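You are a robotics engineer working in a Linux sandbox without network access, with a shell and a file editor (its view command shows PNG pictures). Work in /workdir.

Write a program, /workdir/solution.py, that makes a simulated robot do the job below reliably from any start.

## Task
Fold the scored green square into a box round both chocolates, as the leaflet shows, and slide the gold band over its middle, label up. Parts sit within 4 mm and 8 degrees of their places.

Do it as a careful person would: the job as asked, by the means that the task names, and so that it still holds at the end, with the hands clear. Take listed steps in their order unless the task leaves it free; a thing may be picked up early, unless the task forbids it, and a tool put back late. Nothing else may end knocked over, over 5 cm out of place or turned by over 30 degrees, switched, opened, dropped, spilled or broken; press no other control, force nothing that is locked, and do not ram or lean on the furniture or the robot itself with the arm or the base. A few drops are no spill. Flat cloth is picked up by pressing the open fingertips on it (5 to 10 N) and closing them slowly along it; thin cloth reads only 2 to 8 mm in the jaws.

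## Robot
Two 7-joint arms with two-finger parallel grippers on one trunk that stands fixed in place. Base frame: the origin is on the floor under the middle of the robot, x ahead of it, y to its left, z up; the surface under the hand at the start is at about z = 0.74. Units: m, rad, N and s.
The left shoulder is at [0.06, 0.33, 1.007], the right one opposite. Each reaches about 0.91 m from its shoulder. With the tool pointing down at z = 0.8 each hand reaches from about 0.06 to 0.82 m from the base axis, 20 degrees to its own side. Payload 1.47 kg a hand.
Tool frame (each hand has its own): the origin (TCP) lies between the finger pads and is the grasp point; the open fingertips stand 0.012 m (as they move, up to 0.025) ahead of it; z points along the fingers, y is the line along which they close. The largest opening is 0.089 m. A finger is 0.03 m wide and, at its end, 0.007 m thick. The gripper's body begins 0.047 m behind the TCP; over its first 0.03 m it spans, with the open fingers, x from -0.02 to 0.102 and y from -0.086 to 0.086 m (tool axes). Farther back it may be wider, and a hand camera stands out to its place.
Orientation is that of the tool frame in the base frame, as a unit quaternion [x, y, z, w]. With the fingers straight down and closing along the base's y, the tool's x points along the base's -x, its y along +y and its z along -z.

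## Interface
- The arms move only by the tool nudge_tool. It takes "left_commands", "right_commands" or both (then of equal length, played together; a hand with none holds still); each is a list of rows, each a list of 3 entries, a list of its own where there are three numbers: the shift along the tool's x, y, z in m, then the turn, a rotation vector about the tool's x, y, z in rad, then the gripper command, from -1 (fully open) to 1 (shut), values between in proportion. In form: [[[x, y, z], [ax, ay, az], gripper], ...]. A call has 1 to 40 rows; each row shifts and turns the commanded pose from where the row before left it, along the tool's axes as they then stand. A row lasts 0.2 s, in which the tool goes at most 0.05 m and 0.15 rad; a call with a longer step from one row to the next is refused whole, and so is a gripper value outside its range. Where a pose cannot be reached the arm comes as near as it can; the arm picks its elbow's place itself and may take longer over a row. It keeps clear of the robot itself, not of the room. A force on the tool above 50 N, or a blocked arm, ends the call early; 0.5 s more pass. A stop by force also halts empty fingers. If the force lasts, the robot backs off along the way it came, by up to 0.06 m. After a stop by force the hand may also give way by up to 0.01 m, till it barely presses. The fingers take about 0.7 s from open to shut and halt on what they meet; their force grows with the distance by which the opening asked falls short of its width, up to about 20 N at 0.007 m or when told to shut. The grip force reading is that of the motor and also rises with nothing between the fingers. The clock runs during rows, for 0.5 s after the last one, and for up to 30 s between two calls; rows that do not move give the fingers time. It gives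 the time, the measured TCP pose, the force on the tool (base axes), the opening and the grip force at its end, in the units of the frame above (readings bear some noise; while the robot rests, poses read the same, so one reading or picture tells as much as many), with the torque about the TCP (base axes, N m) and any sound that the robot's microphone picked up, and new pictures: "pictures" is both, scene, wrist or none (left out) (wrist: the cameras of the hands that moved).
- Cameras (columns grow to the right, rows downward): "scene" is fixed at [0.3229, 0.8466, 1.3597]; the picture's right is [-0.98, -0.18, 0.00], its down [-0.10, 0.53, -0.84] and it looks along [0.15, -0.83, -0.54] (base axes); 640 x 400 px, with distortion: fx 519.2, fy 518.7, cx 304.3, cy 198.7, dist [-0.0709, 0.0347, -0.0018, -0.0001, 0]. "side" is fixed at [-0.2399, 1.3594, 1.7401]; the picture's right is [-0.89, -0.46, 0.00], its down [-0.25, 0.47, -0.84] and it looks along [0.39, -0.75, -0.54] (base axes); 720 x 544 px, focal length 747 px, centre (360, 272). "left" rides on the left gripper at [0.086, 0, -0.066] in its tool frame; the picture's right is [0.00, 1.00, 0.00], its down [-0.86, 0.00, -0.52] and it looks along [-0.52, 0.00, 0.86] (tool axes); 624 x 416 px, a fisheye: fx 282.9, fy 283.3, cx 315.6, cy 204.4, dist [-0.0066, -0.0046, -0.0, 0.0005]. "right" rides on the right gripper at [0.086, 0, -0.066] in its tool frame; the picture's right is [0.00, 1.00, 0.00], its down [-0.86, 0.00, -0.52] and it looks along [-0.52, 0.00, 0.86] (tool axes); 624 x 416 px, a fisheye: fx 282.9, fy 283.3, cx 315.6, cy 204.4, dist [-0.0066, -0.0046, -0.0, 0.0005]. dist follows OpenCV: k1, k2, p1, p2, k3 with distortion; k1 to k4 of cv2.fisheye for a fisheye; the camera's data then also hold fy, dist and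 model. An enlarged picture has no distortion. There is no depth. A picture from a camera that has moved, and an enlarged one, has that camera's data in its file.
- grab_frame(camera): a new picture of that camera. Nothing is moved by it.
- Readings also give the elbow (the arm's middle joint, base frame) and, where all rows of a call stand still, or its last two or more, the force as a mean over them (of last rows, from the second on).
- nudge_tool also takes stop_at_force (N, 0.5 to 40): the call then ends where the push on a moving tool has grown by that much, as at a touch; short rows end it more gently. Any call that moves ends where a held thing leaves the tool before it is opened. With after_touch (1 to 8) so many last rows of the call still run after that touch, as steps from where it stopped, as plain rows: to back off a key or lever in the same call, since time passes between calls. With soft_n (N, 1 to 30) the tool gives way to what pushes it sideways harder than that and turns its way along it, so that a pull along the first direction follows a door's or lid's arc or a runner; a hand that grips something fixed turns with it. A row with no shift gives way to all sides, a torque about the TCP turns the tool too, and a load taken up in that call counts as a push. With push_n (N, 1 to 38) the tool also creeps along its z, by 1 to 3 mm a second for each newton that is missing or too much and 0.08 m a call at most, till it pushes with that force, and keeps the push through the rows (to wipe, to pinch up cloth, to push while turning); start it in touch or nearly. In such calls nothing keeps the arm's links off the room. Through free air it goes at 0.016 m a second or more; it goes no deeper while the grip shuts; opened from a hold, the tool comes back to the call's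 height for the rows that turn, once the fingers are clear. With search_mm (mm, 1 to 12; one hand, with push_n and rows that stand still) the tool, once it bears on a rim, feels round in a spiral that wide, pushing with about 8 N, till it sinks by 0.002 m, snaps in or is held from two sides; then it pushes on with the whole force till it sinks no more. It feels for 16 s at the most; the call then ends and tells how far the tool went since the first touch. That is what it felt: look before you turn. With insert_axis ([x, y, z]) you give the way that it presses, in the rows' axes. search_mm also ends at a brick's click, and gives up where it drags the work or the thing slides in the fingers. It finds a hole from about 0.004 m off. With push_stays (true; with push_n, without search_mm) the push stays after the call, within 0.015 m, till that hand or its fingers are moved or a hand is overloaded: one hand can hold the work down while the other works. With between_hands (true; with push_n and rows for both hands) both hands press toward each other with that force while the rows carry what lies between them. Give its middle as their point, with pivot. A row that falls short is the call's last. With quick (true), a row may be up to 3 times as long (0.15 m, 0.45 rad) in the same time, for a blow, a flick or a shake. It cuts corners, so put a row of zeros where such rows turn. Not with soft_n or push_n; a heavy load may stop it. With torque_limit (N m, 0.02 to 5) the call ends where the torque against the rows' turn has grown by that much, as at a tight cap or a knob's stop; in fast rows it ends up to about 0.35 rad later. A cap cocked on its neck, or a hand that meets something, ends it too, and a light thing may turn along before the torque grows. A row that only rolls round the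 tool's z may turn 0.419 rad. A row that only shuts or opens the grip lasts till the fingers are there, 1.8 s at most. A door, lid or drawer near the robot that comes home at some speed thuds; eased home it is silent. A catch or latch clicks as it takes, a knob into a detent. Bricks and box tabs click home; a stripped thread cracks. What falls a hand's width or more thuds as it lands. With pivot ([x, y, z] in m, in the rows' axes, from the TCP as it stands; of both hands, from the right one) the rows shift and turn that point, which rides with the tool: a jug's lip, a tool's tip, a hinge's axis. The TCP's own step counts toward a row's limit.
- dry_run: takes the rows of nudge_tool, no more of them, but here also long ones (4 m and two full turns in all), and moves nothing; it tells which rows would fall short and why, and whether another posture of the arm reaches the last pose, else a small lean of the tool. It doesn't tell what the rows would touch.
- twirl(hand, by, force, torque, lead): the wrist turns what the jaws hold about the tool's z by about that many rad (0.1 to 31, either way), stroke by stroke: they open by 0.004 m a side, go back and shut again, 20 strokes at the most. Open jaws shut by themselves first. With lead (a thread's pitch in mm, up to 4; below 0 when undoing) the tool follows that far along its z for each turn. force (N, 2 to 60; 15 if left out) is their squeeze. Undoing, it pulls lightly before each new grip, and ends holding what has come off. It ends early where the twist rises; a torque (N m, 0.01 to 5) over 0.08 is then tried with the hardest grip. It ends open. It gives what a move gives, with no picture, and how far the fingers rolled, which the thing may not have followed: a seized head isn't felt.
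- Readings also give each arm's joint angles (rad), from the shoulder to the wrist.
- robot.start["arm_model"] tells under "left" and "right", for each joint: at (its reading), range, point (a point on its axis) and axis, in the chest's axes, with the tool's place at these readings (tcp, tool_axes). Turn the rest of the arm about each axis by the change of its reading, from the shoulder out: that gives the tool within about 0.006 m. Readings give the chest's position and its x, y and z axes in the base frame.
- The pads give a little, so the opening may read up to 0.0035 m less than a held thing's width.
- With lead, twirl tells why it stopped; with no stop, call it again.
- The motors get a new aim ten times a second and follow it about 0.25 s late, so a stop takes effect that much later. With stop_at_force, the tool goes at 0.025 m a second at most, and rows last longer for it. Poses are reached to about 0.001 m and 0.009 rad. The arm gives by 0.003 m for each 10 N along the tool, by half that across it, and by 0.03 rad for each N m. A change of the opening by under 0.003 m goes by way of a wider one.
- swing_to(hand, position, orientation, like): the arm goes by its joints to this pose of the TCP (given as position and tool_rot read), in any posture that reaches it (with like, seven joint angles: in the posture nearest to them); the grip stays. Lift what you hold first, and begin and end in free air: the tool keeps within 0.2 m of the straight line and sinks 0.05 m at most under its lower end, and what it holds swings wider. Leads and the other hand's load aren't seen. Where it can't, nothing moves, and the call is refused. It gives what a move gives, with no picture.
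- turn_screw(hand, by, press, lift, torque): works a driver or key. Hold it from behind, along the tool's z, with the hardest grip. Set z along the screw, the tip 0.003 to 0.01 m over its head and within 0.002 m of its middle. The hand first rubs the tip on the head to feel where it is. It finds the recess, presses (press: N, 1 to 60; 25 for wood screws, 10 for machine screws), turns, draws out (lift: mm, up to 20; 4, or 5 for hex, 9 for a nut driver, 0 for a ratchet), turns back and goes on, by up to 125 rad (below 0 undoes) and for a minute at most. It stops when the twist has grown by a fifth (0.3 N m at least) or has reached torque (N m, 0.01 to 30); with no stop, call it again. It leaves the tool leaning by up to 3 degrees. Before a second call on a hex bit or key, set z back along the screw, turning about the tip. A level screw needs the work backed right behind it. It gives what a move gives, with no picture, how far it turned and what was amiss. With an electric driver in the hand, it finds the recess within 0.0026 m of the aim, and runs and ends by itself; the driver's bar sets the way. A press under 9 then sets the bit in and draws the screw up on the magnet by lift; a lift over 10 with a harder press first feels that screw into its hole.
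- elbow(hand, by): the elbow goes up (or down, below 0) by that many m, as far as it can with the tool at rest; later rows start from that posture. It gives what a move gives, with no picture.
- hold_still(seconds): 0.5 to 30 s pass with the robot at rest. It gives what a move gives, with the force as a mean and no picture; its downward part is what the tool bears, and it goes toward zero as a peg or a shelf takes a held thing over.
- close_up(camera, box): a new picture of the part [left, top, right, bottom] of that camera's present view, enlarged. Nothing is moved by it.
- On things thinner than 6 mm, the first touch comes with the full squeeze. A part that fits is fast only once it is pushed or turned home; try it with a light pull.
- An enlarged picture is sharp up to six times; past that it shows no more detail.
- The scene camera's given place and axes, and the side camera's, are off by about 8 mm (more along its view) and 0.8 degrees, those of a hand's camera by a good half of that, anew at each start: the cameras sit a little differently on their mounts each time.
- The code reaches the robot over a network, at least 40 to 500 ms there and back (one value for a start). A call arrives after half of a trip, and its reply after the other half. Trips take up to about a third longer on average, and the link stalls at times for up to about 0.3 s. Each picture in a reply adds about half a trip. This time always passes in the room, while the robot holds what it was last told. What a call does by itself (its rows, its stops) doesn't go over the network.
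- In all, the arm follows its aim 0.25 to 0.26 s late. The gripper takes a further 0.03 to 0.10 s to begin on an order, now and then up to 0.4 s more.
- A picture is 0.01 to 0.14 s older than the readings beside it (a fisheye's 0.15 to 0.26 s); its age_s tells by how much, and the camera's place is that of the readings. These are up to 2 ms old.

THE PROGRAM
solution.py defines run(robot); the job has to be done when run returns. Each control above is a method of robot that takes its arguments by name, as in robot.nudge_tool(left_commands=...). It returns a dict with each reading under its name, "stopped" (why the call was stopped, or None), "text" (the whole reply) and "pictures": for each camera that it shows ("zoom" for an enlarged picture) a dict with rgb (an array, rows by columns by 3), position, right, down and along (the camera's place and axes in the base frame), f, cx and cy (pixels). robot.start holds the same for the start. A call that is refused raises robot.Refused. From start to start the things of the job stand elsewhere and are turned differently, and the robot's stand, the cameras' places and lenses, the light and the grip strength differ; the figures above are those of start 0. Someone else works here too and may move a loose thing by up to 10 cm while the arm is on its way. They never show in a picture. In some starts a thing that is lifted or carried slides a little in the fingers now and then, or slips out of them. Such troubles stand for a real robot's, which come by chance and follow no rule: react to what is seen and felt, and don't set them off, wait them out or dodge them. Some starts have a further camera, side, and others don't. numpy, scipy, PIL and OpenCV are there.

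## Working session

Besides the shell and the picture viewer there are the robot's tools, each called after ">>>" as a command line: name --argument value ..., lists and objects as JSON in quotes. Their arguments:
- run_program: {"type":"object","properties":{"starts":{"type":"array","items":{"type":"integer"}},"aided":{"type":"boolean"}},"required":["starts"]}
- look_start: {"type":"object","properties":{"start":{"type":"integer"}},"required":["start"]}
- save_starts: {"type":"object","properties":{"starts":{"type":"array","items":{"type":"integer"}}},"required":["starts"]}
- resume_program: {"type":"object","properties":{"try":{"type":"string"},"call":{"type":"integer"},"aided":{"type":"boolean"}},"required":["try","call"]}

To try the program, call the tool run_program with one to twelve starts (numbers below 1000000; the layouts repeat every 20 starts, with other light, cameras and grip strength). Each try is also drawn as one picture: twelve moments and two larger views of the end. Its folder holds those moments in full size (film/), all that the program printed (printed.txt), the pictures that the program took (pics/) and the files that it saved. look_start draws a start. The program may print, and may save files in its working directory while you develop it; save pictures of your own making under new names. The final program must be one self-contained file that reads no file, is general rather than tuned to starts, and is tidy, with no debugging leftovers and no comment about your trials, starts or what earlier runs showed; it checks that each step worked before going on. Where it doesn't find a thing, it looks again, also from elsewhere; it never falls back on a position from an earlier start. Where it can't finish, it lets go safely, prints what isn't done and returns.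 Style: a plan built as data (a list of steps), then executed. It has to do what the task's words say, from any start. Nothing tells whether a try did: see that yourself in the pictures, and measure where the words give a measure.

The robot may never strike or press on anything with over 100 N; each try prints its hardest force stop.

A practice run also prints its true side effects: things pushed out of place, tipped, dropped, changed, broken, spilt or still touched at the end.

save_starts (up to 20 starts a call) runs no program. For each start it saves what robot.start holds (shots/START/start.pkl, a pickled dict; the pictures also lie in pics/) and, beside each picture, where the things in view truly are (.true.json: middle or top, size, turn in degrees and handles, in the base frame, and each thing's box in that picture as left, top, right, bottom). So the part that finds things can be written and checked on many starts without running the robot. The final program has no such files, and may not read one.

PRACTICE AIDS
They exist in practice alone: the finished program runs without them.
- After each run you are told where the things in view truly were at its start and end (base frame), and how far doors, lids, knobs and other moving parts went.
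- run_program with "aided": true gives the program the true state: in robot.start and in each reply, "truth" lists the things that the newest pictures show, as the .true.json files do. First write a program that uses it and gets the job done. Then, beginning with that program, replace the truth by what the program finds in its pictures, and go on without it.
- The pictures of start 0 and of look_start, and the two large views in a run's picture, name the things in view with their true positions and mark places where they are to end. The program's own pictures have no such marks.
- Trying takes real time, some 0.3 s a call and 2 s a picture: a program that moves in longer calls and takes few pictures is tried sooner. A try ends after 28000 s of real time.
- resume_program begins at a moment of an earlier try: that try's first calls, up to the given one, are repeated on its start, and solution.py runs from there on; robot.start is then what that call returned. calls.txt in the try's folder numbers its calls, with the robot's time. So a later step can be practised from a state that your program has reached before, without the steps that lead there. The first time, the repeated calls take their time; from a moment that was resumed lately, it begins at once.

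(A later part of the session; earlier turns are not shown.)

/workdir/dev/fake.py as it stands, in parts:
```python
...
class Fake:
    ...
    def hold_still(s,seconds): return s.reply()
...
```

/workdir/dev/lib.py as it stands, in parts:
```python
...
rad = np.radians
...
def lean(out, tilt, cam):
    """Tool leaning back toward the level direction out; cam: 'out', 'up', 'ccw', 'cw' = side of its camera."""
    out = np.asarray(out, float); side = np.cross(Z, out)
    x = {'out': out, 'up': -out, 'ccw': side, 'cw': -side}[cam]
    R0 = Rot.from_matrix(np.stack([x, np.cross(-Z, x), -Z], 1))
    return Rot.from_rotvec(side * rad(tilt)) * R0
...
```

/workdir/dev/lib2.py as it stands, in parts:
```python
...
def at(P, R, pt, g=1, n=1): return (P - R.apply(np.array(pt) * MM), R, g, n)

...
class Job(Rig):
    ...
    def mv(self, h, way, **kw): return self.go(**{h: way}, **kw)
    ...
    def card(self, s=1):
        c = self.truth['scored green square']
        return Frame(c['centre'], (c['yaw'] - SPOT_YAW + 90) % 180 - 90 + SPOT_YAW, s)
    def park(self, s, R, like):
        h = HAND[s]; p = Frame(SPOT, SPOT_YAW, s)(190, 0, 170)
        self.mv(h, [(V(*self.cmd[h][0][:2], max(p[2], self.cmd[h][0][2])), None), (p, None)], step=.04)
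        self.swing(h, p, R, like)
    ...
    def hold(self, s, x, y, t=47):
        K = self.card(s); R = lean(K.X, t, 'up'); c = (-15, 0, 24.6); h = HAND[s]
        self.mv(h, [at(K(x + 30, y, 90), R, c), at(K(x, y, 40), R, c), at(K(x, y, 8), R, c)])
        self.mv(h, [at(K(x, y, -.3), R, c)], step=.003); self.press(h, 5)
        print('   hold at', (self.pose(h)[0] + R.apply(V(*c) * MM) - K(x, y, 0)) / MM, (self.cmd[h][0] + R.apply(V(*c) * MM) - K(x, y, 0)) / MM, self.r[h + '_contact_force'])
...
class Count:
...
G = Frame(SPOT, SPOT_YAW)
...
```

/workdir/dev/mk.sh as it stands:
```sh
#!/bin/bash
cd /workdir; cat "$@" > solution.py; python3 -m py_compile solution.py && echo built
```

View /workdir/dev/leaf.png

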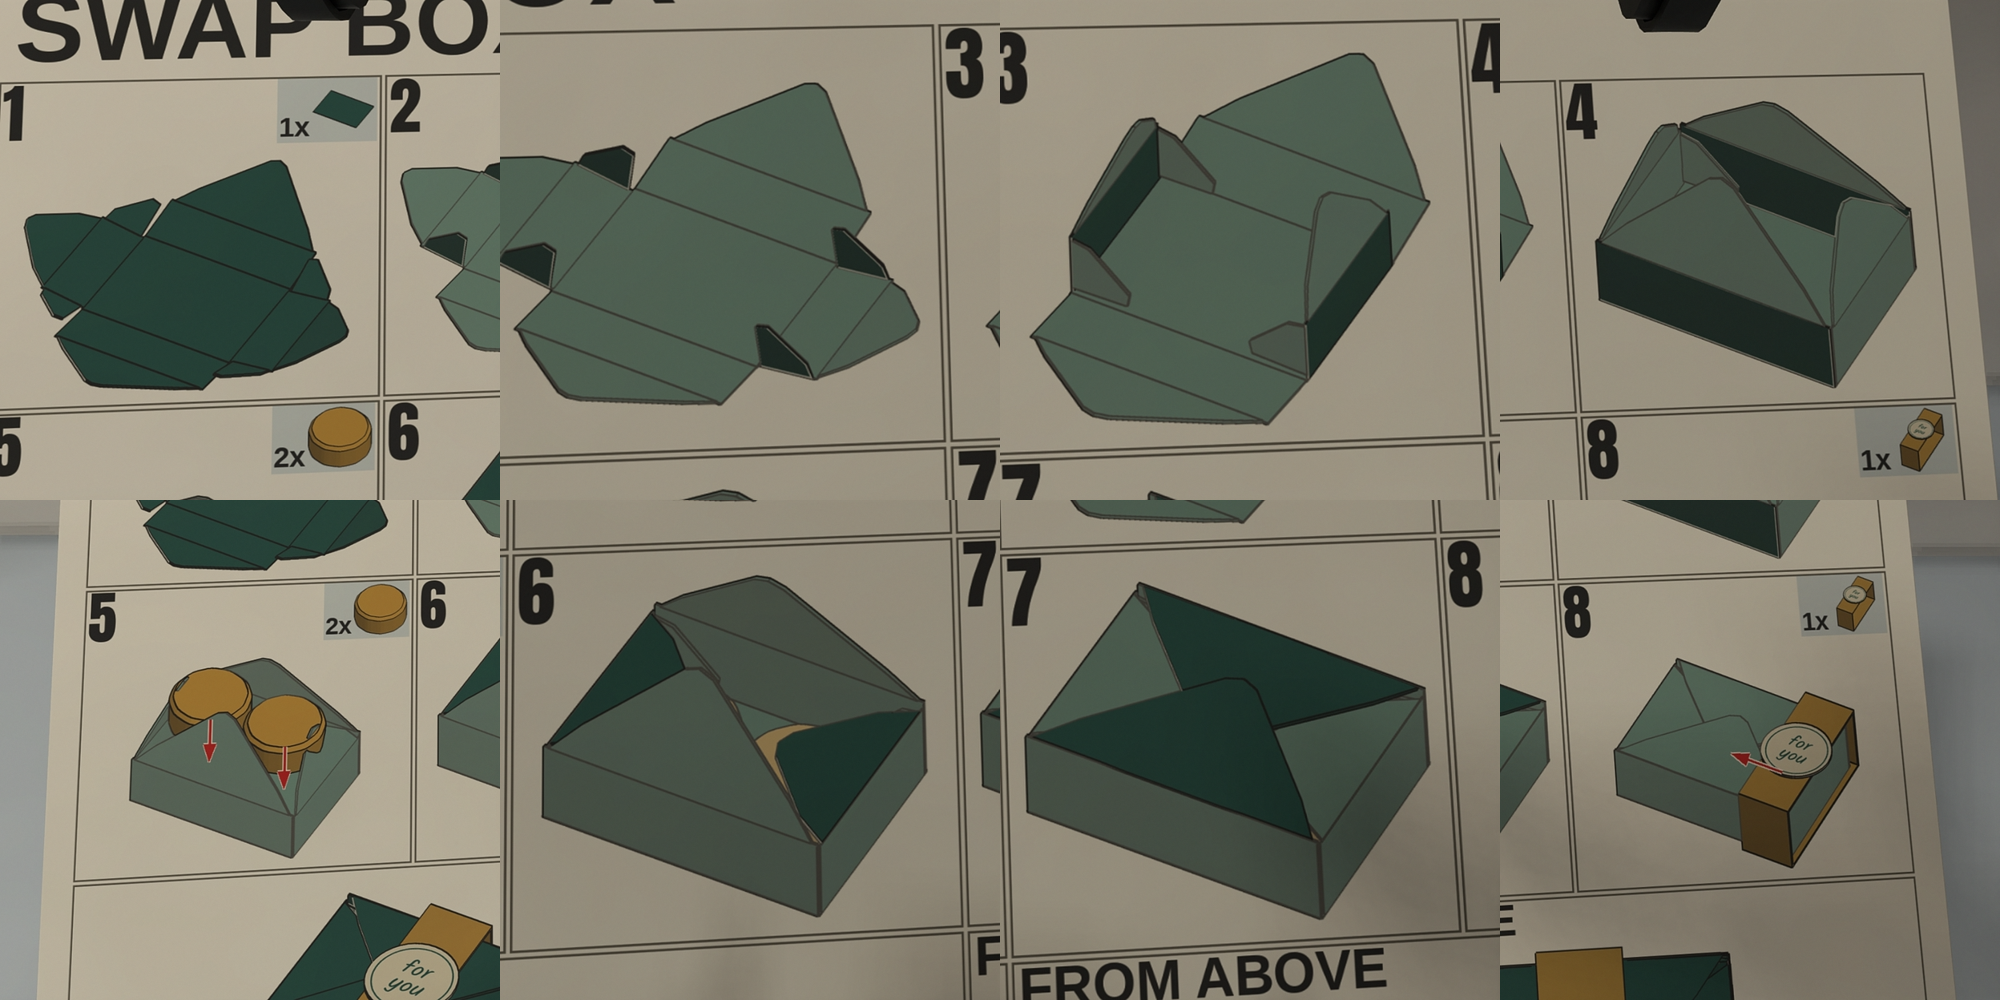

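```bash
cd /workdir; ls runs/017_start9 runs/017_start9/film; tail -42 runs/017_start9/printed.txt | cut -c1-230; python3 -c "
import json
d=json.load(open('shots/9/pics/000_left.true.json'))
for t in (d['things'] if isinstance(d,dict) else d): print(t)
" | cut -c1-400
```

```text
runs/017_start9:
calls.txt
film
film.png
pics
printed.txt
solution.py

runs/017_start9/film:
00_0s.png
01_23s.png
02_40s.png
03_63s.png
04_89s.png
05_115s.png
06_149s.png
07_176s.png
08_222s.png
09_278s.png
10_329s.png
11_396s.png
long1           64  83  69  82 | 40  39 | 18  18 |  7  75 | 16  -1 | [0.417, 0.291, 0.741] 103 t0 F[[0.0, 0.0, -0.8], [-0.9, 0.0, 6.2]]
== long2 after call 116
   hold at [-0.1952 -0.1689  0.6817] [ 0.   0.  -1.7] [-1.3, 0.8, 6.0]
long2           80  83  81  82 | 40  39 | 18  18 | 73  75 | -1  -1 | [0.419, 0.29, 0.741] 105 t0 F[[0.3, -0.2, 4.9], [-0.6, -0.5, 0.2]]
== chocs after call 132
   squeeze 0.0365 0.0389 6.8
  down          80  83  81  82 | 40  39 | 18  18 | 73  75 | -1  -1 | [0.419, 0.29, 0.741] 105 t0 F[[-0.5, 0.0, -0.6], [-0.1, -0.9, -1.2]]
  put           80  83  81  82 | 40  39 | 18  18 | 73  72 | -1  -1 | [0.419, 0.29, 0.74] 105 t0 F[[-0.2, 0.6, -0.6], [-0.3, 0.3, 0.5]]
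   squeeze 0.0365 0.0383 7.3
  down          80  83  81  82 | 40  39 | 18  18 | 73  72 | -1  -1 | [0.419, 0.29, 0.74] 105 t0 F[[0.2, 0.3, 1.4], [-0.4, -0.1, -0.6]]
  put           80  83  81  82 | 40  39 | 18  18 | 73  71 | -1  -1 | [0.419, 0.29, 0.74] 105 t0 F[[0.2, 0.9, 0.3], [0.6, -0.2, 0.5]]
[([0.425, 0.269, 0.75], 0), ([0.414, 0.31, 0.75], 0)]
chocs           80  83  81  82 | 40  39 | 18  18 | 73  71 | -1  -1 | [0.419, 0.29, 0.74] 105 t0 F[[-0.5, 0.0, 1.0], [0.1, -0.3, -0.1]]
== end1 after call 168
right p=[0.4317 0.243  0.7716] dp=[0.0269 0.2966 0.1267] dR=[0.24 0.11 0.23] F=[-0.5, -0.1, 0.3] w=0.065 gf=0.9
  clamp         91  90  91  90 | 40  39 | 18  18 | 92  91 | -0  -0 | [0.418, 0.292, 0.74] 106 t0 F[[-0.2, -0.7, 0.2], [-0.5, -0.1, 0.3]]
  wall in       88  88  86  86 | 88  39 | 18  18 | 87  87 | -0  -0 | [0.418, 0.291, 0.741] 106 t0 F[[0.8, -0.2, 0.7], [-0.1, 0.0, 0.0]]
  point 1       90  90  90  90 | 96  39 | 24  18 | 91  91 | -0  -0 | [0.418, 0.29, 0.74] 106 t0 F[[-0.3, 0.9, 0.5], [1.0, 0.3, 0.3]]
  point 2       90  90  90  88 | 96  40 | 61  18 | 90  89 | -0   0 | [0.42, 0.28, 0.74] 106 t0 F[[0.9, 0.3, 2.1], [-0.2, 0.6, 0.0]]
  clamped      127 113  91  91 | 96  40 | 63  18 | 92  92 |  3   0 | [0.42, 0.281, 0.74] 106 t0 F[[0.6, 1.3, 2.3], [-0.5, -0.5, 2.1]]
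right p=[0.4312 0.2421 0.7719] dp=[-0.4731 -0.6034  0.4267] dR=[0.03 0.01 0.01] F=[-0.5, -0.5, 2.1] w=0.0648 gf=26.6
end1           127 113  91  91 | 96  40 | 33  18 | 92  92 |  3   0 | [0.421, 0.281, 0.74] 106 t0 F[[0.3, 0.0, -0.4], [0.1, -0.6, 3.1]]
== end2 after call 191
left p=[0.4077 0.3271 0.7715] dp=[ 0.1966 -0.9683  0.0267] dR=[ 0.09 -0.11 -0.11] F=[-0.2, 0.5, -0.3] w=0.0648 gf=17.0
  clamp        128 113  91  91 | 96  40 | 33  18 | 92  92 |  3   0 | [0.421, 0.281, 0.74] 106 t0 F[[-0.2, 0.5, -0.3], [1.0, -0.4, 2.3]]
  handed       125 113  91  91 | 96  40 | 33  18 | 92  92 |  2   0 | [0.421, 0.281, 0.741] 106 t0 F[[0.9, -0.7, 0.1], [-0.2, -0.1, 0.1]]
  wall in      119 113  99  98 | 96  85 | 33  18 | 92  92 |  2   0 | [0.421, 0.281, 0.741] 106 t0 F[[-0.1, 1.5, -0.6], [2.1, -1.6, -0.4]]
  point 1      113 113 105 105 | 96  88 | 33  43 | 92  92 |  2   0 | [0.421, 0.281, 0.744] 106 t4 F[[-1.0, 2.7, 0.1], [1.9, -3.5, 0.8]]
  point 2      111 110 112 110 | 94  97 | 33  81 | 92  92 |  2   0 | [0.421, 0.28, 0.741] 106 t0 F[[-0.2, -1.2, 0.3], [0.1, -0.5, 1.1]]
  clamped      112 112 112 110 | 94  96 | 33  80 | 92  92 |  2   0 | [0.421, 0.281, 0.74] 106 t0 F[[-0.4, 0.9, 0.7], [0.6, -1.0, 1.1]]
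left p=[0.4077 0.3267 0.7716] dp=[ 0.1966 -1.3683  0.1267] dR=[ 0.09 -0.11 -0.11] F=[-0.4, 0.9, 0.7] w=0.0648 gf=27.5
end2           113 112 112 111 | 94  96 | 33  44 | 92  92 |  2   0 | [0.421, 0.281, 0.741] 106 t0 F[[-0.5, -0.3, 0.2], [-0.1, -0.7, 0.4]]
== pt1 after call 218
  half         116 114 116 115 | 94  96 | 33  44 | 92  92 | 52   0 | [0.424, 0.283, 0.741] 106 t0 F[[5.1, 1.8, 0.0], [-4.0, -2.2, 1.8]]
  down         113 122 112 121 | 94  89 | 33  60 | 92  92 | 90   0 | [0.423, 0.282, 0.74] 106 t0 F[[4.0, -0.1, 1.1], [-3.6, -0.3, 2.7]]
pt1            113 123 113 121 | 94  89 | 33  44 | 92  92 | 48   0 | [0.421, 0.281, 0.74] 106 t0 F[[-0.2, -0.3, 0.5], [-0.6, -0.5, 0.0]]
== pt2 after call 228
  half         113 129 113 125 | 94  89 | 33  44 | 92  92 | 48  45 | [0.42, 0.281, 0.74] 105 t0 F[[-3.1, -1.0, 0.5], [4.1, 0.5, 2.2]]
  SHORT ['right p=[0.4501 0.262  0.8018] dp=[7.7488 1.0413 8.0346] dR=[ 0.66 -0.85 -0.36] F=[6.5, 1.1, 6.7] w=0.0 gf=20.3'] []
  down         114 132 113 125 | 94  88 | 33  44 | 92  92 | 48  45 | [0.418, 0.28, 0.74] 105 t0 F[[-6.8, -0.9, 1.5], [6.5, 1.1, 6.7]]
  SHORT ['right p=[0.4635 0.2688 0.8471] dp=[-7.6891 -0.4278 -9.8654] dR=[-0.68  0.62  0.54] F=[-0.2, -0.6, 0.4] w=0.0 gf=20.1'] []
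pt2            115 160  91  93 | 94  60 | 33  44 | 92  92 | 48  23 | [0.421, 0.281, 0.74] 106 t0 F[[-0.8, 0.4, -0.4], [-0.3, -0.9, 0.4]]
{'name': 'scored green square', 'centre': [0.418, 0.191, 0.741], 'size': [0.09, 0.064, 0.001], 'yaw': 173.0, 'tilt': 0, 'foot_top_z': [0.74, 0.741], 'box': [308, 73, 370, 147]}
{'name': 'gold paper band', 'centre': [0.534, 0.031, 0.758], 'size': [0.034, 0.072, 0.036], 'yaw': 35.0, 'tilt': 0, 'foot_top_z': [0.74, 0.776], 'box': [199, 171, 250, 221]}
{'name': 'round chocolate', 'centre': [0.64, -0.218, 0.749], 'size': [0.04, 0.04, 0.018], 'yaw': -166.0, 'tilt': 0, 'foot_top_z': [0.74, 0.758], 'box': [111, 232, 131, 254]}
{'name': 'round chocolate', 'centre': [0.608, -0.099, 0.749], 'size': [0.04, 0.04, 0.018], 'yaw': -47.0, 'tilt': 0, 'foot_top_z': [0.74, 0.758], 'box': [153, 220, 177, 244]}
{'name': 'swap trimmings board', 'centre': [0.439, -0.156, 0.743], 'size': [0.17, 0.19, 0.006], 'yaw': -89.0, 'tilt': 0, 'foot_top_z': [0.74, 0.746], 'box': [57, 64, 181, 197]}
{'name': 'scored green square back point', 'centre': [0.409, 0.118, 0.751], 'handles': [[0.408, 0.102, 0.759]], 'moves': 'turns', 'axis': [-0.99, 0.11, 0.0], 'pivot': [0.411, 0.132, 0.745], 'now': 16.0, 'shut_open': [90.0, 0.0], 'box': [256, 73, 292, 138]}
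{'name': 'scored green square left back tab', 'centre': [0.468, 0.146, 0.746], 'handles': [[0.461, 0.143, 0.746]], 'moves': 'turns', 'axis': [-0.98, 0.11, -0.16], 'pivot': [0.472, 0.154, 0.743], 'now': 22.0, 'shut_open': [90.0, 0.0], 'box': [292, 141, 309, 157]}
{'name': 'scored green square back wall', 'centre': [0.413, 0.145, 0.743], 'moves': 'turns', 'axis': [-0.99, 0.11, 0.0], 'pivot': [0.414, 0.159, 0.741], 'now': 9.0, 'shut_open': [90.0, 0.0], 'box': [287, 70, 316, 140]}
{'name': 'scored green square left point', 'centre': [0.498, 0.181, 0.749], 'handles': [[0.508, 0.18, 0.754]], 'moves': 'turns', 'axis': [-0.11, -0.99, 0.0], 'pivot': [0.488, 0.182, 0.745], 'now': 16.0, 'shut_open': [90.0, 0.0], 'box': [308, 159, 350, 183]}
{'name': 'scored green square left wall', 'centre': [0.475, 0.184, 0.743], 'moves': 'turns', 'axis': [-0.11, -0.99, 0.0], 'pivot': [0.463, 0.185, 0.741], 'now': 8.9, 'shut_open': [90.0, 0.0], 'box': [306, 141, 355, 164]}
{'name': 'scored green square left front tab', 'centre': [0.477, 0.223, 0.746], 'handles': [[0.472, 0.228, 0.746]], 'moves': 'turns', 'axis': [0.98, -0.11, 0.16], 'pivot': [0.479, 0.214, 0.743], 'now': 22.0, 'shut_open': [90.0, 0.0], 'box': [352, 146, 370, 163]}
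{'name': 'scored green square right back tab', 'centre': [0.358, 0.159, 0.746], 'handles': [[0.364, 0.154, 0.746]], 'moves': 'turns', 'axis': [-0.98, 0.11, 0.16], 'pivot': [0.357, 0.167, 0.743], 'now': 22.0, 'shut_open': [90.0, 0.0], 'box': [300, 54, 319, 72]}
{'name': 'scored green square front point', 'centre': [0.426, 0.263, 0.751], 'handles': [[0.428, 0.279, 0.759]], 'moves': 'turns', 'axis': [0.99, -0.11, 0.0], 'pivot': [0.425, 0.249, 0.745], 'now': 16.0, 'shut_open': [86.0, 0.0], 'box': [373, 85, 414, 149]}
{'name': 'scored green square front wall', 'centre': [0.423, 0.236, 0.743], 'moves': 'turns', 'axis': [0.99, -0.11, 0.0], 'pivot': [0.421, 0.222, 0.741], 'now': 9.0, 'shut_open': [90.0, 0.0], 'box': [353, 80, 392, 150]}
{'name': 'scored green square right wall', 'centre': [0.36, 0.197, 0.743], 'moves': 'turns', 'axis': [0.11, 0.99, 0.0], 'pivot': [0.373, 0.196, 0.741], 'now': 8.9, 'shut_open': [90.0, 0.0], 'box': [317, 52, 370, 79]}
{'name': 'scored green square right point', 'centre': [0.337, 0.2, 0.749], 'handles': [[0.328, 0.201, 0.754]], 'moves': 'turns', 'axis': [0.11, 0.99, 0.0], 'pivot': [0.348, 0.199, 0.745], 'now': 16.0, 'shut_open': [90.0, 0.0], 'box': [320, 33, 368, 60]}
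```

```bash
cd /workdir; ls runs; for r in 013 014 015; do echo == $r; head -40 runs/${r}_*/printed.txt | cut -c1-100; done | head -90; sed -n 1,24p runs/017_start9/printed.txt | cut -c1-110
```

```text
002_start14
003_start14
004_start0
005_start10
006_start18
007_start18
008_start18
009_start9
010_start9
011_start9
012_start9
013_start9
014_start9
015_start9
016_start9
017_start9
== 013
start           22   ?  22  22 |  9   9 | 16  16 |  9   9 | 16  16 | [0.418, 0.191, 0.741] 173 t0 F[
   card off by [ 2. 89.  0.] -73.0
   card off by [-4. 46.  0.] -41.0
   card off by [-5. 12.  0.] -11.0
   card off by [-1.  1.  0.] 0.0
turned          22  22  22  22 |  9   9 | 16  16 |  9   9 | 16  16 | [0.421, 0.279, 0.741] 100 t0 F[
held            22  22  22  22 |  9   9 | 16  16 |  9   9 | 16  16 | [0.421, 0.279, 0.741] 100 t0 F[
  tab low       62  22  22  22 |  5   9 | 16  16 |  9   9 | 16  16 | [0.421, 0.279, 0.741] 100 t0 F[
  tab over     119  22  22  22 |  4   9 | 16  16 |  9   9 | 16  16 | [0.421, 0.279, 0.741] 99 t0 F[[
  tab low       62  63  22  22 |  6   9 | 16  16 |  9   9 | 16  16 | [0.421, 0.279, 0.741] 100 t0 F[
  tab over      62 125  22  22 |  7   9 | 16  16 |  9   9 | 16  16 | [0.421, 0.28, 0.741] 100 t0 F[[
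tabs            62  66  22  22 |  8   9 | 16  16 |  9   9 | 16  16 | [0.421, 0.28, 0.741] 100 t0 F[[
tabs            62  66  67  66 |  8   8 | 16  16 |  9   9 | 16  16 | [0.421, 0.279, 0.741] 100 t0 F[
  lifted        62  66  67  66 |  8  24 | 16  20 |  9   9 | 16  16 | [0.421, 0.279, 0.741] 100 t0 F[
  u20           62  66  67  66 |  8  46 | 16  19 |  9   9 | 16  16 | [0.421, 0.279, 0.741] 100 t0 F[
  over          62  66  67  66 |  8  95 | 16  18 |  5   5 | 16  16 | [0.421, 0.28, 0.741] 100 t0 F[[
short           62  66  67  66 |  8  48 | 16  18 |  7   7 | 16  16 | [0.421, 0.28, 0.741] 100 t0 F[[
held            62  66  67  66 |  8  48 | 16  18 |  7   7 | 16  16 | [0.421, 0.28, 0.741] 100 t0 F[[
short           62  66  67  66 | 13  42 | 18  18 |  8   8 | 16  16 | [0.428, 0.247, 0.741] 100 t0 F[
held            62  66  67  66 | 13  42 | 18  18 |  8   8 | 16  16 | [0.428, 0.247, 0.741] 100 t0 F[
  lifted        62  66  67  66 | 13  42 | 18  18 |  8  18 | 16  21 | [0.427, 0.247, 0.741] 100 t0 F[
  u20           62  66  67  66 | 13  42 | 18  18 |  8  45 | 16  21 | [0.427, 0.247, 0.741] 100 t0 F[
  over          62 116  67 123 | 12  41 | 18  18 |  8 117 | 16  18 | [0.425, 0.248, 0.741] 102 t0 F[
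long            62  66  67  68 | 12  39 | 18  18 |  8  60 | 16  18 | [0.425, 0.248, 0.741] 102 t0 F[
held            62  66  67  68 | 12  39 | 18  18 |  8  60 | 16  18 | [0.426, 0.247, 0.741] 102 t0 F[
  lifted        62  66  67  68 | 12  39 | 18  18 | 18  60 | 20  18 | [0.426, 0.247, 0.741] 102 t0 F[
  u20           62  66  67  68 | 12  39 | 18  18 | 46  60 | 20  18 | [0.426, 0.247, 0.741] 102 t0 F[
  over         118  66 124  68 | 12  40 | 18  18 |118  60 | 18  18 | [0.428, 0.247, 0.741] 104 t0 F[
long            66  66  69  68 | 11  38 | 18  18 | 62  60 | 18  18 | [0.428, 0.247, 0.741] 104 t0 F[
== 014
start           22   ?  22  22 |  9   9 | 16  16 |  9   9 | 16  16 | [0.418, 0.191, 0.741] 173 t0 F[
   card off by [ 2. 99.  0.] -73.0
  stopped: stopped in row 2 (left hand): the held thing left the tool; the commanded pose is now the
   card off by [-6. 55.  0.] -41.0
   card off by [-7. 15.  0.] -10.0
  stopped: stopped in row 2 (left hand): the held thing left the tool; the commanded pose is now the
   card off by [-2.  2.  0.] -1.0
turned          22  22  22  22 |  9   9 | 16  16 |  9   9 | 16  16 | [0.422, 0.288, 0.741] 101 t0 F[
   hold at [-2.2057 -0.9168  0.9158] [0.1, -0.1, 2.8]
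held            22  22  22  22 |  9   9 | 16  16 |  9   9 | 16  16 | [0.422, 0.288, 0.741] 101 t0 F[
tabs            66  69  22  22 |  8   9 | 16  16 |  9   9 | 16  16 | [0.422, 0.288, 0.741] 101 t0 F[
   hold at [0.1057 0.2168 0.8158] [-0.7, -0.6, 0.2]
tabs            66  69  70  68 |  8   8 | 16  16 |  9   9 | 16  16 | [0.422, 0.288, 0.741] 100 t0 F[
short           66  69  70  68 |  8  51 | 16  18 |  7   7 | 16  16 | [0.422, 0.288, 0.741] 100 t0 F[
   hold at [0.3739 0.9547 0.9986] [0.2, -0.2, -0.5]
held            66  69  70  68 |  8  50 | 16  18 |  7   7 | 16  16 | [0.422, 0.288, 0.741] 100 t0 F[
short           66  69  70  68 | 16  46 | 18  18 |  8   8 | 16  16 | [0.428, 0.257, 0.741] 99 t0 F[[
   hold at [ 0.7817 -1.3214  0.9817] [0.9, 0.2, 1.4]
held            66  69  70  68 | 16  46 | 18  18 |  8   8 | 16  16 | [0.429, 0.258, 0.741] 99 t0 F[[
long            66  74  70  78 | 16  40 | 18  18 |  8  70 | 16  11 | [0.427, 0.259, 0.741] 102 t0 F[
   hold at [0.8651 0.082  0.8817] [-1.2, 0.6, 2.8]
held            66  74  70  78 | 16  40 | 18  18 |  8  70 | 16  11 | [0.427, 0.258, 0.741] 102 t0 F[
long            75  74  80  78 | 15  39 | 18  18 | 72  70 |  4  11 | [0.429, 0.258, 0.741] 104 t0 F[
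walls           75  74  80  78 | 15  39 | 18  18 | 72  70 |  4  11 | [0.429, 0.258, 0.741] 104 t0 F[
[array([ 0.64 , -0.218,  0.749]), array([ 0.608, -0.099,  0.749])]
right p=[ 0.6431 -0.2239  0.7731] dp=[1.812  1.4048 2.2317] dR=[-0.13 -0.19  0.14] F=[-1.8, -0.5, 2.
right p=[0.4372 0.2286 0.7742] dp=[ 1.2042 -1.3415  1.3317] dR=[-0.11 -0.22  0.07] F=[-0.2, 0.0, -0.
  put           75  74  80  78 | 15  39 | 18  18 | 71  69 |  4  11 | [0.429, 0.258, 0.74] 104 t0 F[[
choc            75  74  80  78 | 15  39 | 18  18 | 71  69 |  4  11 | [0.429, 0.258, 0.74] 104 t0 F[[
left p=[ 0.609  -0.0911  0.7723] dp=[2.288  0.5952 1.4317] dR=[-0.05 -0.45 -0.05] F=[0.4, -0.3, 2.1]
left p=[0.4228 0.2878 0.7734] dp=[0.7958 1.7415 0.5317] dR=[-0.04 -0.51  0.23] F=[0.8, -0.5, 0.7] w=
  put           75  74  80  78 | 15  39 | 18  18 | 71  67 |  4  11 | [0.429, 0.258, 0.74] 104 t0 F[[
choc            75  74  80  78 | 15  39 | 18  18 | 71  67 |  4  11 | [0.429, 0.258, 0.74] 104 t0 F[[
end             75  74  80  78 | 15  39 | 18  18 | 71  67 |  4  11 | [0.429, 0.258, 0.74] 104 t0 F[[
[([0.436, 0.235, 0.75], 0), ([0.425, 0.279, 0.75], 0)]
== 015
== start after call 0
start           22   ?  22  22 |  9   9 | 16  16 |  9   9 | 16  16 | [0.418, 0.191, 0.741] 173 t0 F[
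   card off by [ 2. 99.  0.] -73.0
  (held thing left)
   card off by [-5. 57.  0.] -42.0
   card off by [-6. 14.  0.] -12.0
   card off by [0. 2. 0.] 1.0
start           22  22  22  22 | 10   9 | 16  16 |  9   9 | 16  16 | [0.42, 0.288, 0.741] 99 t0 F[[0
== tabs1 after call 32
   hold at [0.4844 0.893  0.9158] [ 0.     0.    -1.805] [-1.6, -0.6, 4.1]
tabs1           69  72  22  22 |  8   9 | 16  16 |  9   9 | 16  16 | [0.421, 0.289, 0.741] 99 t0 F[[
== tabs2 after call 51
   hold at [0.0156 1.107  0.6158] [ 0.   0.  -0.3] [-2.4, -1.0, 7.9]
tabs2           69  72  72  71 |  8   7 | 16  16 |  9   9 | 16  16 | [0.422, 0.289, 0.741] 99 t0 F[[
== short1 after call 68
short1          69  72  72  71 |  8  50 | 16  18 |  7   7 | 16  16 | [0.422, 0.289, 0.741] 99 t0 F[[
== short2 after call 75
   hold at [0.1123 0.4554 0.6986] [ 0.     0.    -2.365] [-0.5, -0.1, 4.7]
short2          69  72  72  70 | 51  50 | 18  18 |  8   8 | 16  16 | [0.422, 0.29, 0.741] 99 t0 F[[-
== long1 after call 95
   hold at [0.4946 0.0032 0.7817] [ 0.   0.  -2.4] [-0.3, -0.7, 4.3]
long1           68  80  72  80 | 40  39 | 18  18 |  8  72 | 16   4 | [0.419, 0.29, 0.741] 101 t0 F[[
== long2 after call 114
== start after call 0
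start           22   ?  22  22 |  9   9 | 16  16 |  9   9 | 16  16 | [0.418, 0.191, 0.741] 173 t0 F[[1.0, 0.0,
   card off by [ 2. 99.  0.] -73.0
   card off by [-5. 55.  0.] -42.0
   card off by [-5. 14.  0.] -11.0
   card off by [2. 0. 0.] -2.0
start           22  22  22  22 |  8   9 | 16  16 | 10   9 | 16  16 | [0.418, 0.29, 0.741] 102 t0 F[[0.1, -0.1,
== tabs1 after call 34
   hold at [0.9023 1.6627 0.8158] [ 0.     0.    -1.735] [-0.1, 0.7, 4.1]
tabs1           64  70  22  22 |  7   9 | 16  16 | 10   9 | 16  16 | [0.419, 0.29, 0.741] 102 t0 F[[0.5, 0.3, 
== tabs2 after call 55
   hold at [-0.0023  0.6373  1.0158] [ 0.   0.  -0.3] [0.9, -0.5, 4.7]
tabs2           64  70  70  66 |  7   8 | 16  16 | 10   9 | 16  16 | [0.418, 0.29, 0.741] 102 t0 F[[-0.5, -0.1
== short1 after call 74
short1          64  70  69  66 |  7  51 | 16  18 |  7   7 | 16  16 | [0.418, 0.29, 0.741] 102 t0 F[[-0.3, -0.6
== short2 after call 81
   hold at [2.557  0.6525 0.8986] [ 0.     0.    -1.245] [0.8, -1.3, 4.1]
short2          64  69  69  66 | 51  51 | 18  18 |  7   7 | 16  16 | [0.418, 0.29, 0.741] 102 t0 F[[0.2, 0.4, 
== long1 after call 97
   hold at [2.1507 1.0617 0.5817] [ 0.     0.    -2.225] [1.1, 0.5, 4.1]
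long1           64  83  69  82 | 40  39 | 18  18 |  7  75 | 16  -1 | [0.417, 0.291, 0.741] 103 t0 F[[0.0, 0.0,
== long2 after call 116
   hold at [-0.1952 -0.1689  0.6817] [ 0.   0.  -1.7] [-1.3, 0.8, 6.0]
long2           80  83  81  82 | 40  39 | 18  18 | 73  75 | -1  -1 | [0.419, 0.29, 0.741] 105 t0 F[[0.3, -0.2,
```

```bash
cd /workdir; cat > dev/e9.py <<'E'

def run(robot):
    g = Job(Count(robot, 34)); g.see('resumed')
    g.park(1, lean(G.X, 0, 'out'), 'end'); g.hold(-1, 30, 0, 55)
    K = g.card(1); o = K.X; h = 'left'
    P = lambda u, z, t, n=1, pt=(-15, 0, 24.6): at(K(45 + u, 0, z), lean(o, t, 'out'), pt, 1, n)
    see = lambda s: g.see(s, ['right'])
    def fold(upto, dwell=0, first=False):
        if first:
            g.mv(h, [P(78, 70, 12), P(61.5, 8.5, 12)]); g.mv(h, [P(52.5, 8.5, 12), P(48.5, 15, 20), P(41.5, 23, 25), P(20, 22, 25)], step=.003)
        else:
            g.mv(h, [P(20, 80, 25), P(62, 80, 25), P(62, 22, 25)]); g.mv(h, [P(20, 22, 25)], step=.004)
        arc = [P(21 * np.cos(rad(a)) + .5, .8 + 21 * np.sin(rad(a)), 25) for a in np.linspace(85, upto, 5)]
        g.mv(h, arc + [arc[-1][:3] + (2,)], step=.004)
        if dwell: robot.hold_still(seconds=dwell)
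        see(f'fold {upto} {dwell}')
        g.mv(h, [P(5, 23, 25), P(35, 26, 25), P(50, 90, 25)], step=.015); see('   rest')
    def pull(u):
        Q = lambda u, z: P(u, z, 0, pt=(15, 0, 24.6))
        g.mv(h, [Q(-8, 90), Q(-8, 20)]); g.mv(h, [Q(u, 20 - max(0, u - 10) * .6)], step=.004); see(f'pull {u}')
        g.mv(h, [Q(-8, 20), Q(-8, 90)], step=.01); see('   rest')
    fold(97, first=True); robot.hold_still(seconds=25); see('   later')
    fold(97, 25); robot.hold_still(seconds=25); see('   later')
    fold(140); robot.hold_still(seconds=25); see('   later')
    for u in (8, 14, 20): pull(u)
    fold(97); fold(115); fold(140)
E
dev/mk.sh dev/lib.py dev/lib2.py dev/lib3.py dev/e9.py
```

```text
built
```

>>> resume_program --try "017_start9" --call 34 --aided true

```text
start 9: the program ran to its end; ended at 244 s after 71 calls; force stops 0; side effects: swap card is still touched; picture: runs/018_start9/film.png
truly, at the start (base frame, m): scored green square middle [0.418, 0.191, 0.741], turned 173.0 degrees; gold paper band middle [0.534, 0.031, 0.758], turned 35.0 degrees; round chocolate middle [0.64, -0.218, 0.749], turned -166.0 degrees; round chocolate middle [0.608, -0.099, 0.749], turned -47.0 degrees; swap trimmings board middle [0.439, -0.156, 0.743], turned -89.0 degrees; scored green square back point middle [0.409, 0.118, 0.751], turned to 16.0 degrees (shut 90.0, open 0.0); scored green square left back tab middle [0.468, 0.146, 0.746], turned to 22.0 degrees (shut 90.0, open 0.0); scored green square back wall middle [0.413, 0.145, 0.743], turned to 9.0 degrees (shut 90.0, open 0.0); scored green square left point middle [0.498, 0.181, 0.749], turned to 16.0 degrees (shut 90.0, open 0.0); scored green square left wall middle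 [0.475, 0.184, 0.743], turned to 8.9 degrees (shut 90.0, open 0.0); scored green square left front tab middle [0.477, 0.223, 0.746], turned to 22.0 degrees (shut 90.0, open 0.0); scored green square right back tab middle [0.358, 0.159, 0.746], turned to 22.0 degrees (shut 90.0, open 0.0); scored green square front point middle [0.426, 0.263, 0.751], turned to 16.0 degrees (shut 86.0, open 0.0); scored green square front wall middle [0.423, 0.236, 0.743], turned to 9.0 degrees (shut 90.0, open 0.0); scored green square right wall middle [0.36, 0.197, 0.743], turned to 8.9 degrees (shut 90.0, open 0.0); scored green square right point middle [0.337, 0.2, 0.749], turned to 16.0 degrees (shut 90.0, open 0.0)
truly, at the end (base frame, m): scored green square middle [0.413, 0.287, 0.741], turned 105.0 degrees; gold paper band middle [0.534, 0.031, 0.758], turned 35.0 degrees; round chocolate middle [0.64, -0.218, 0.749], turned -166.0 degrees; round chocolate middle [0.608, -0.099, 0.749], turned -47.0 degrees; scored green square left wall middle [0.428, 0.231, 0.743], turned to 9.4 degrees (shut 90.0, open 0.0); scored green square left point middle [0.434, 0.209, 0.75], turned to 16.0 degrees (shut 90.0, open 0.0); scored green square left front tab middle [0.465, 0.244, 0.746], turned to 22.0 degrees (shut 90.0, open 0.0); scored green square left back tab middle [0.39, 0.224, 0.746], turned to 22.0 degrees (shut 90.0, open 0.0); scored green square front wall middle [0.458, 0.299, 0.741], turned to 2.0 degrees (shut 90.0, open 0.0); scored green square back wall middle [0.369, 0.276, 0.741], turned to 1.9 degrees (shut 90.0, open 0.0); scored green square front point middle [0.485, 0.306, 0.746], turned to 16.0 degrees (shut 86.0, open 0.0); scored green square back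 point middle [0.342, 0.268, 0.746], turned to 16.0 degrees (shut 90.0, open 0.0); scored green square right wall middle [0.401, 0.335, 0.753], turned to 71.2 degrees (shut 90.0, open 0.0); scored green square right point middle [0.4, 0.339, 0.777], turned to 17.8 degrees (shut 90.0, open 0.0); scored green square right front tab middle [0.439, 0.343, 0.752], turned to 12.2 degrees (shut 90.0, open 0.0); scored green square right back tab middle [0.364, 0.323, 0.752], turned to 12.1 degrees (shut 90.0, open 0.0)
truly, parts that move: scored green square back point turns from 90 (shut) to 0 (open) degrees: 16 at the start, 16 to 16 on the way, 16 at the end; scored green square left back tab turns from 90 (shut) to 0 (open) degrees: 22 at the start, 22 to 22 on the way, 22 at the end; scored green square back wall turns from 90 (shut) to 0 (open) degrees: 9 at the start, 0 to 9.1 on the way, 1.9 at the end; scored green square left point turns from 90 (shut) to 0 (open) degrees: 16 at the start, 16 to 16 on the way, 16 at the end; scored green square left wall turns from 90 (shut) to 0 (open) degrees: 8.9 at the start, 8.9 to 9.8 on the way, 9.4 at the end; scored green square left front tab turns from 90 (shut) to 0 (open) degrees: 22 at the start, 22 to 22 on the way, 22 at the end; scored green square right back tab turns from 90 (shut) to 0 (open) degrees: 22 at the start, 3.9 to 22 on the way, 12.1 at the end; scored green square front point turns from 86 (shut) to 0 (open) degrees: 16 at the start, 16 to 16 on the way, 16 at the end
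741] 105 t0 F[[0.4, 0.2, 0.8], [1.0, 0.0, 4.9]]
fold 97 25      20  20  22  22 | 94  10 | 18  16 |  5   5 | 16  16 | [0.413, 0.288, 0.741] 105 t0 F[[0.4, 0.4, -0.1], [0.1, -0.6, 4.6]]
   rest         20  20  22  22 | 53  10 | 18  16 |  7   7 | 16  16 | [0.413, 0.288, 0.741] 105 t0 F[[0.5, 0.6, -0.7], [0.9, 1.4, 5.4]]
   later        20  20  22  22 | 53  10 | 18  16 |  7   7 | 16  16 | [0.413, 0.288, 0.741] 105 t0 F[[0.5, 0.6, -0.7], [0.9, 1.4, 5.4]]
fold 140 0       4   4  22  22 |134  10 | 18  16 |  0   0 | 16  16 | [0.414, 0.287, 0.741] 105 t0 F[[-0.7, -0.4, -1.0], [-0.3, -1.6, 5.4]]
   rest         12  12  22  22 | 69  10 | 18  16 |  2   2 | 16  16 | [0.414, 0.287, 0.741] 105 t0 F[[-0.1, 0.0, 0.2], [0.2, 0.2, 4.7]]
   later        12  12  22  22 | 69  10 | 18  16 |  2   2 | 16  16 | [0.414, 0.287, 0.741] 105 t0 F[[-0.1, 0.0, 0.2], [0.2, 0.2, 4.7]]
pull 8          12  12  22  22 | 67  10 | 18  16 |  2   2 | 16  16 | [0.414, 0.287, 0.741] 105 t0 F[[0.9, 0.5, -0.1], [0.7, 1.3, 4.1]]
   rest         12  12  22  22 | 67  10 | 18  16 |  2   2 | 16  16 | [0.414, 0.287, 0.741] 105 t0 F[[-0.6, -0.3, 0.5], [-0.5, 0.0, 4.2]]
pull 14         12  12  22  22 | 52  10 | 18  16 |  2   2 | 16  16 | [0.414, 0.287, 0.741] 105 t0 F[[0.5, -0.2, -0.6], [-0.1, 0.4, 5.0]]
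   rest         12  12  22  22 | 52  10 | 18  16 |  2   2 | 16  16 | [0.414, 0.287, 0.741] 105 t0 F[[0.4, 0.7, -0.2], [0.3, -0.1, 4.7]]
pull 20         12  12  22  22 | 35  10 | 18  16 |  2   2 | 16  16 | [0.414, 0.287, 0.741] 105 t0 F[[0.3, -1.0, 0.1], [0.8, -0.1, 5.3]]
   rest         12  12  22  22 | 52  10 | 18  16 |  2   2 | 16  16 | [0.414, 0.287, 0.741] 105 t0 F[[-0.2, -0.1, 0.5], [0.2, 0.8, 4.7]]
fold 97 0       12  12  22  22 | 95  10 | 18  16 |  2   2 | 16  16 | [0.414, 0.287, 0.741] 105 t0 F[[-0.4, 0.0, -0.5], [-0.3, -0.6, 4.4]]
   rest         12  12  22  22 | 69  10 | 18  16 |  2   2 | 16  16 | [0.414, 0.287, 0.741] 105 t0 F[[0.0, -0.2, -0.5], [0.7, 0.6, 4.5]]
fold 115 0      12  12  22  22 |112   9 | 18  16 |  0   0 | 16  16 | [0.413, 0.287, 0.741] 105 t0 F[[0.4, 0.3, -0.4], [-0.5, 0.9, 5.2]]
   rest         12  12  22  22 | 69   9 | 18  16 |  2   2 | 16  16 | [0.413, 0.287, 0.741] 105 t0 F[[-0.7, -0.2, 0.5], [0.0, -0.1, 4.4]]
fold 140 0       5   5  22  22 |130   9 | 18  16 |  0   0 | 16  16 | [0.413, 0.287, 0.741] 105 t0 F[[0.4, 0.6, 0.2], [0.4, 0.0, 4.9]]
   rest         12  12  22  22 | 71   9 | 18  16 |  2   2 | 16  16 | [0.413, 0.287, 0.741] 105 t0 F[[-0.4, -0.3, -0.1], [-0.5, -0.5, 5.5]]
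```

```bash
cd /workdir; head -8 runs/018_start9/printed.txt | cut -c1-110
```

```text
resumed         22  22  22  22 |  7  10 | 16  16 |  9   9 | 16  16 | [0.412, 0.288, 0.741] 105 t0 F[[0.1, 0.0,
   hold at [0.5467 1.7318 0.5027] [ 0.     0.    -2.365] [0.5, 1.0, 6.6]
fold 97 0       20  20  22  22 | 96  10 | 18  16 |  4   4 | 16  16 | [0.413, 0.288, 0.741] 105 t0 F[[-0.8, 0.6
   rest         21  21  22  22 | 47  10 | 18  16 |  7   7 | 16  16 | [0.413, 0.288, 0.741] 105 t0 F[[0.4, 0.2,
   later        21  21  22  22 | 47  10 | 18  16 |  7   7 | 16  16 | [0.413, 0.288, 0.741] 105 t0 F[[0.4, 0.2,
fold 97 25      20  20  22  22 | 94  10 | 18  16 |  5   5 | 16  16 | [0.413, 0.288, 0.741] 105 t0 F[[0.4, 0.4,
   rest         20  20  22  22 | 53  10 | 18  16 |  7   7 | 16  16 | [0.413, 0.288, 0.741] 105 t0 F[[0.5, 0.6,
   later        20  20  22  22 | 53  10 | 18  16 |  7   7 | 16  16 | [0.413, 0.288, 0.741] 105 t0 F[[0.5, 0.6,
```

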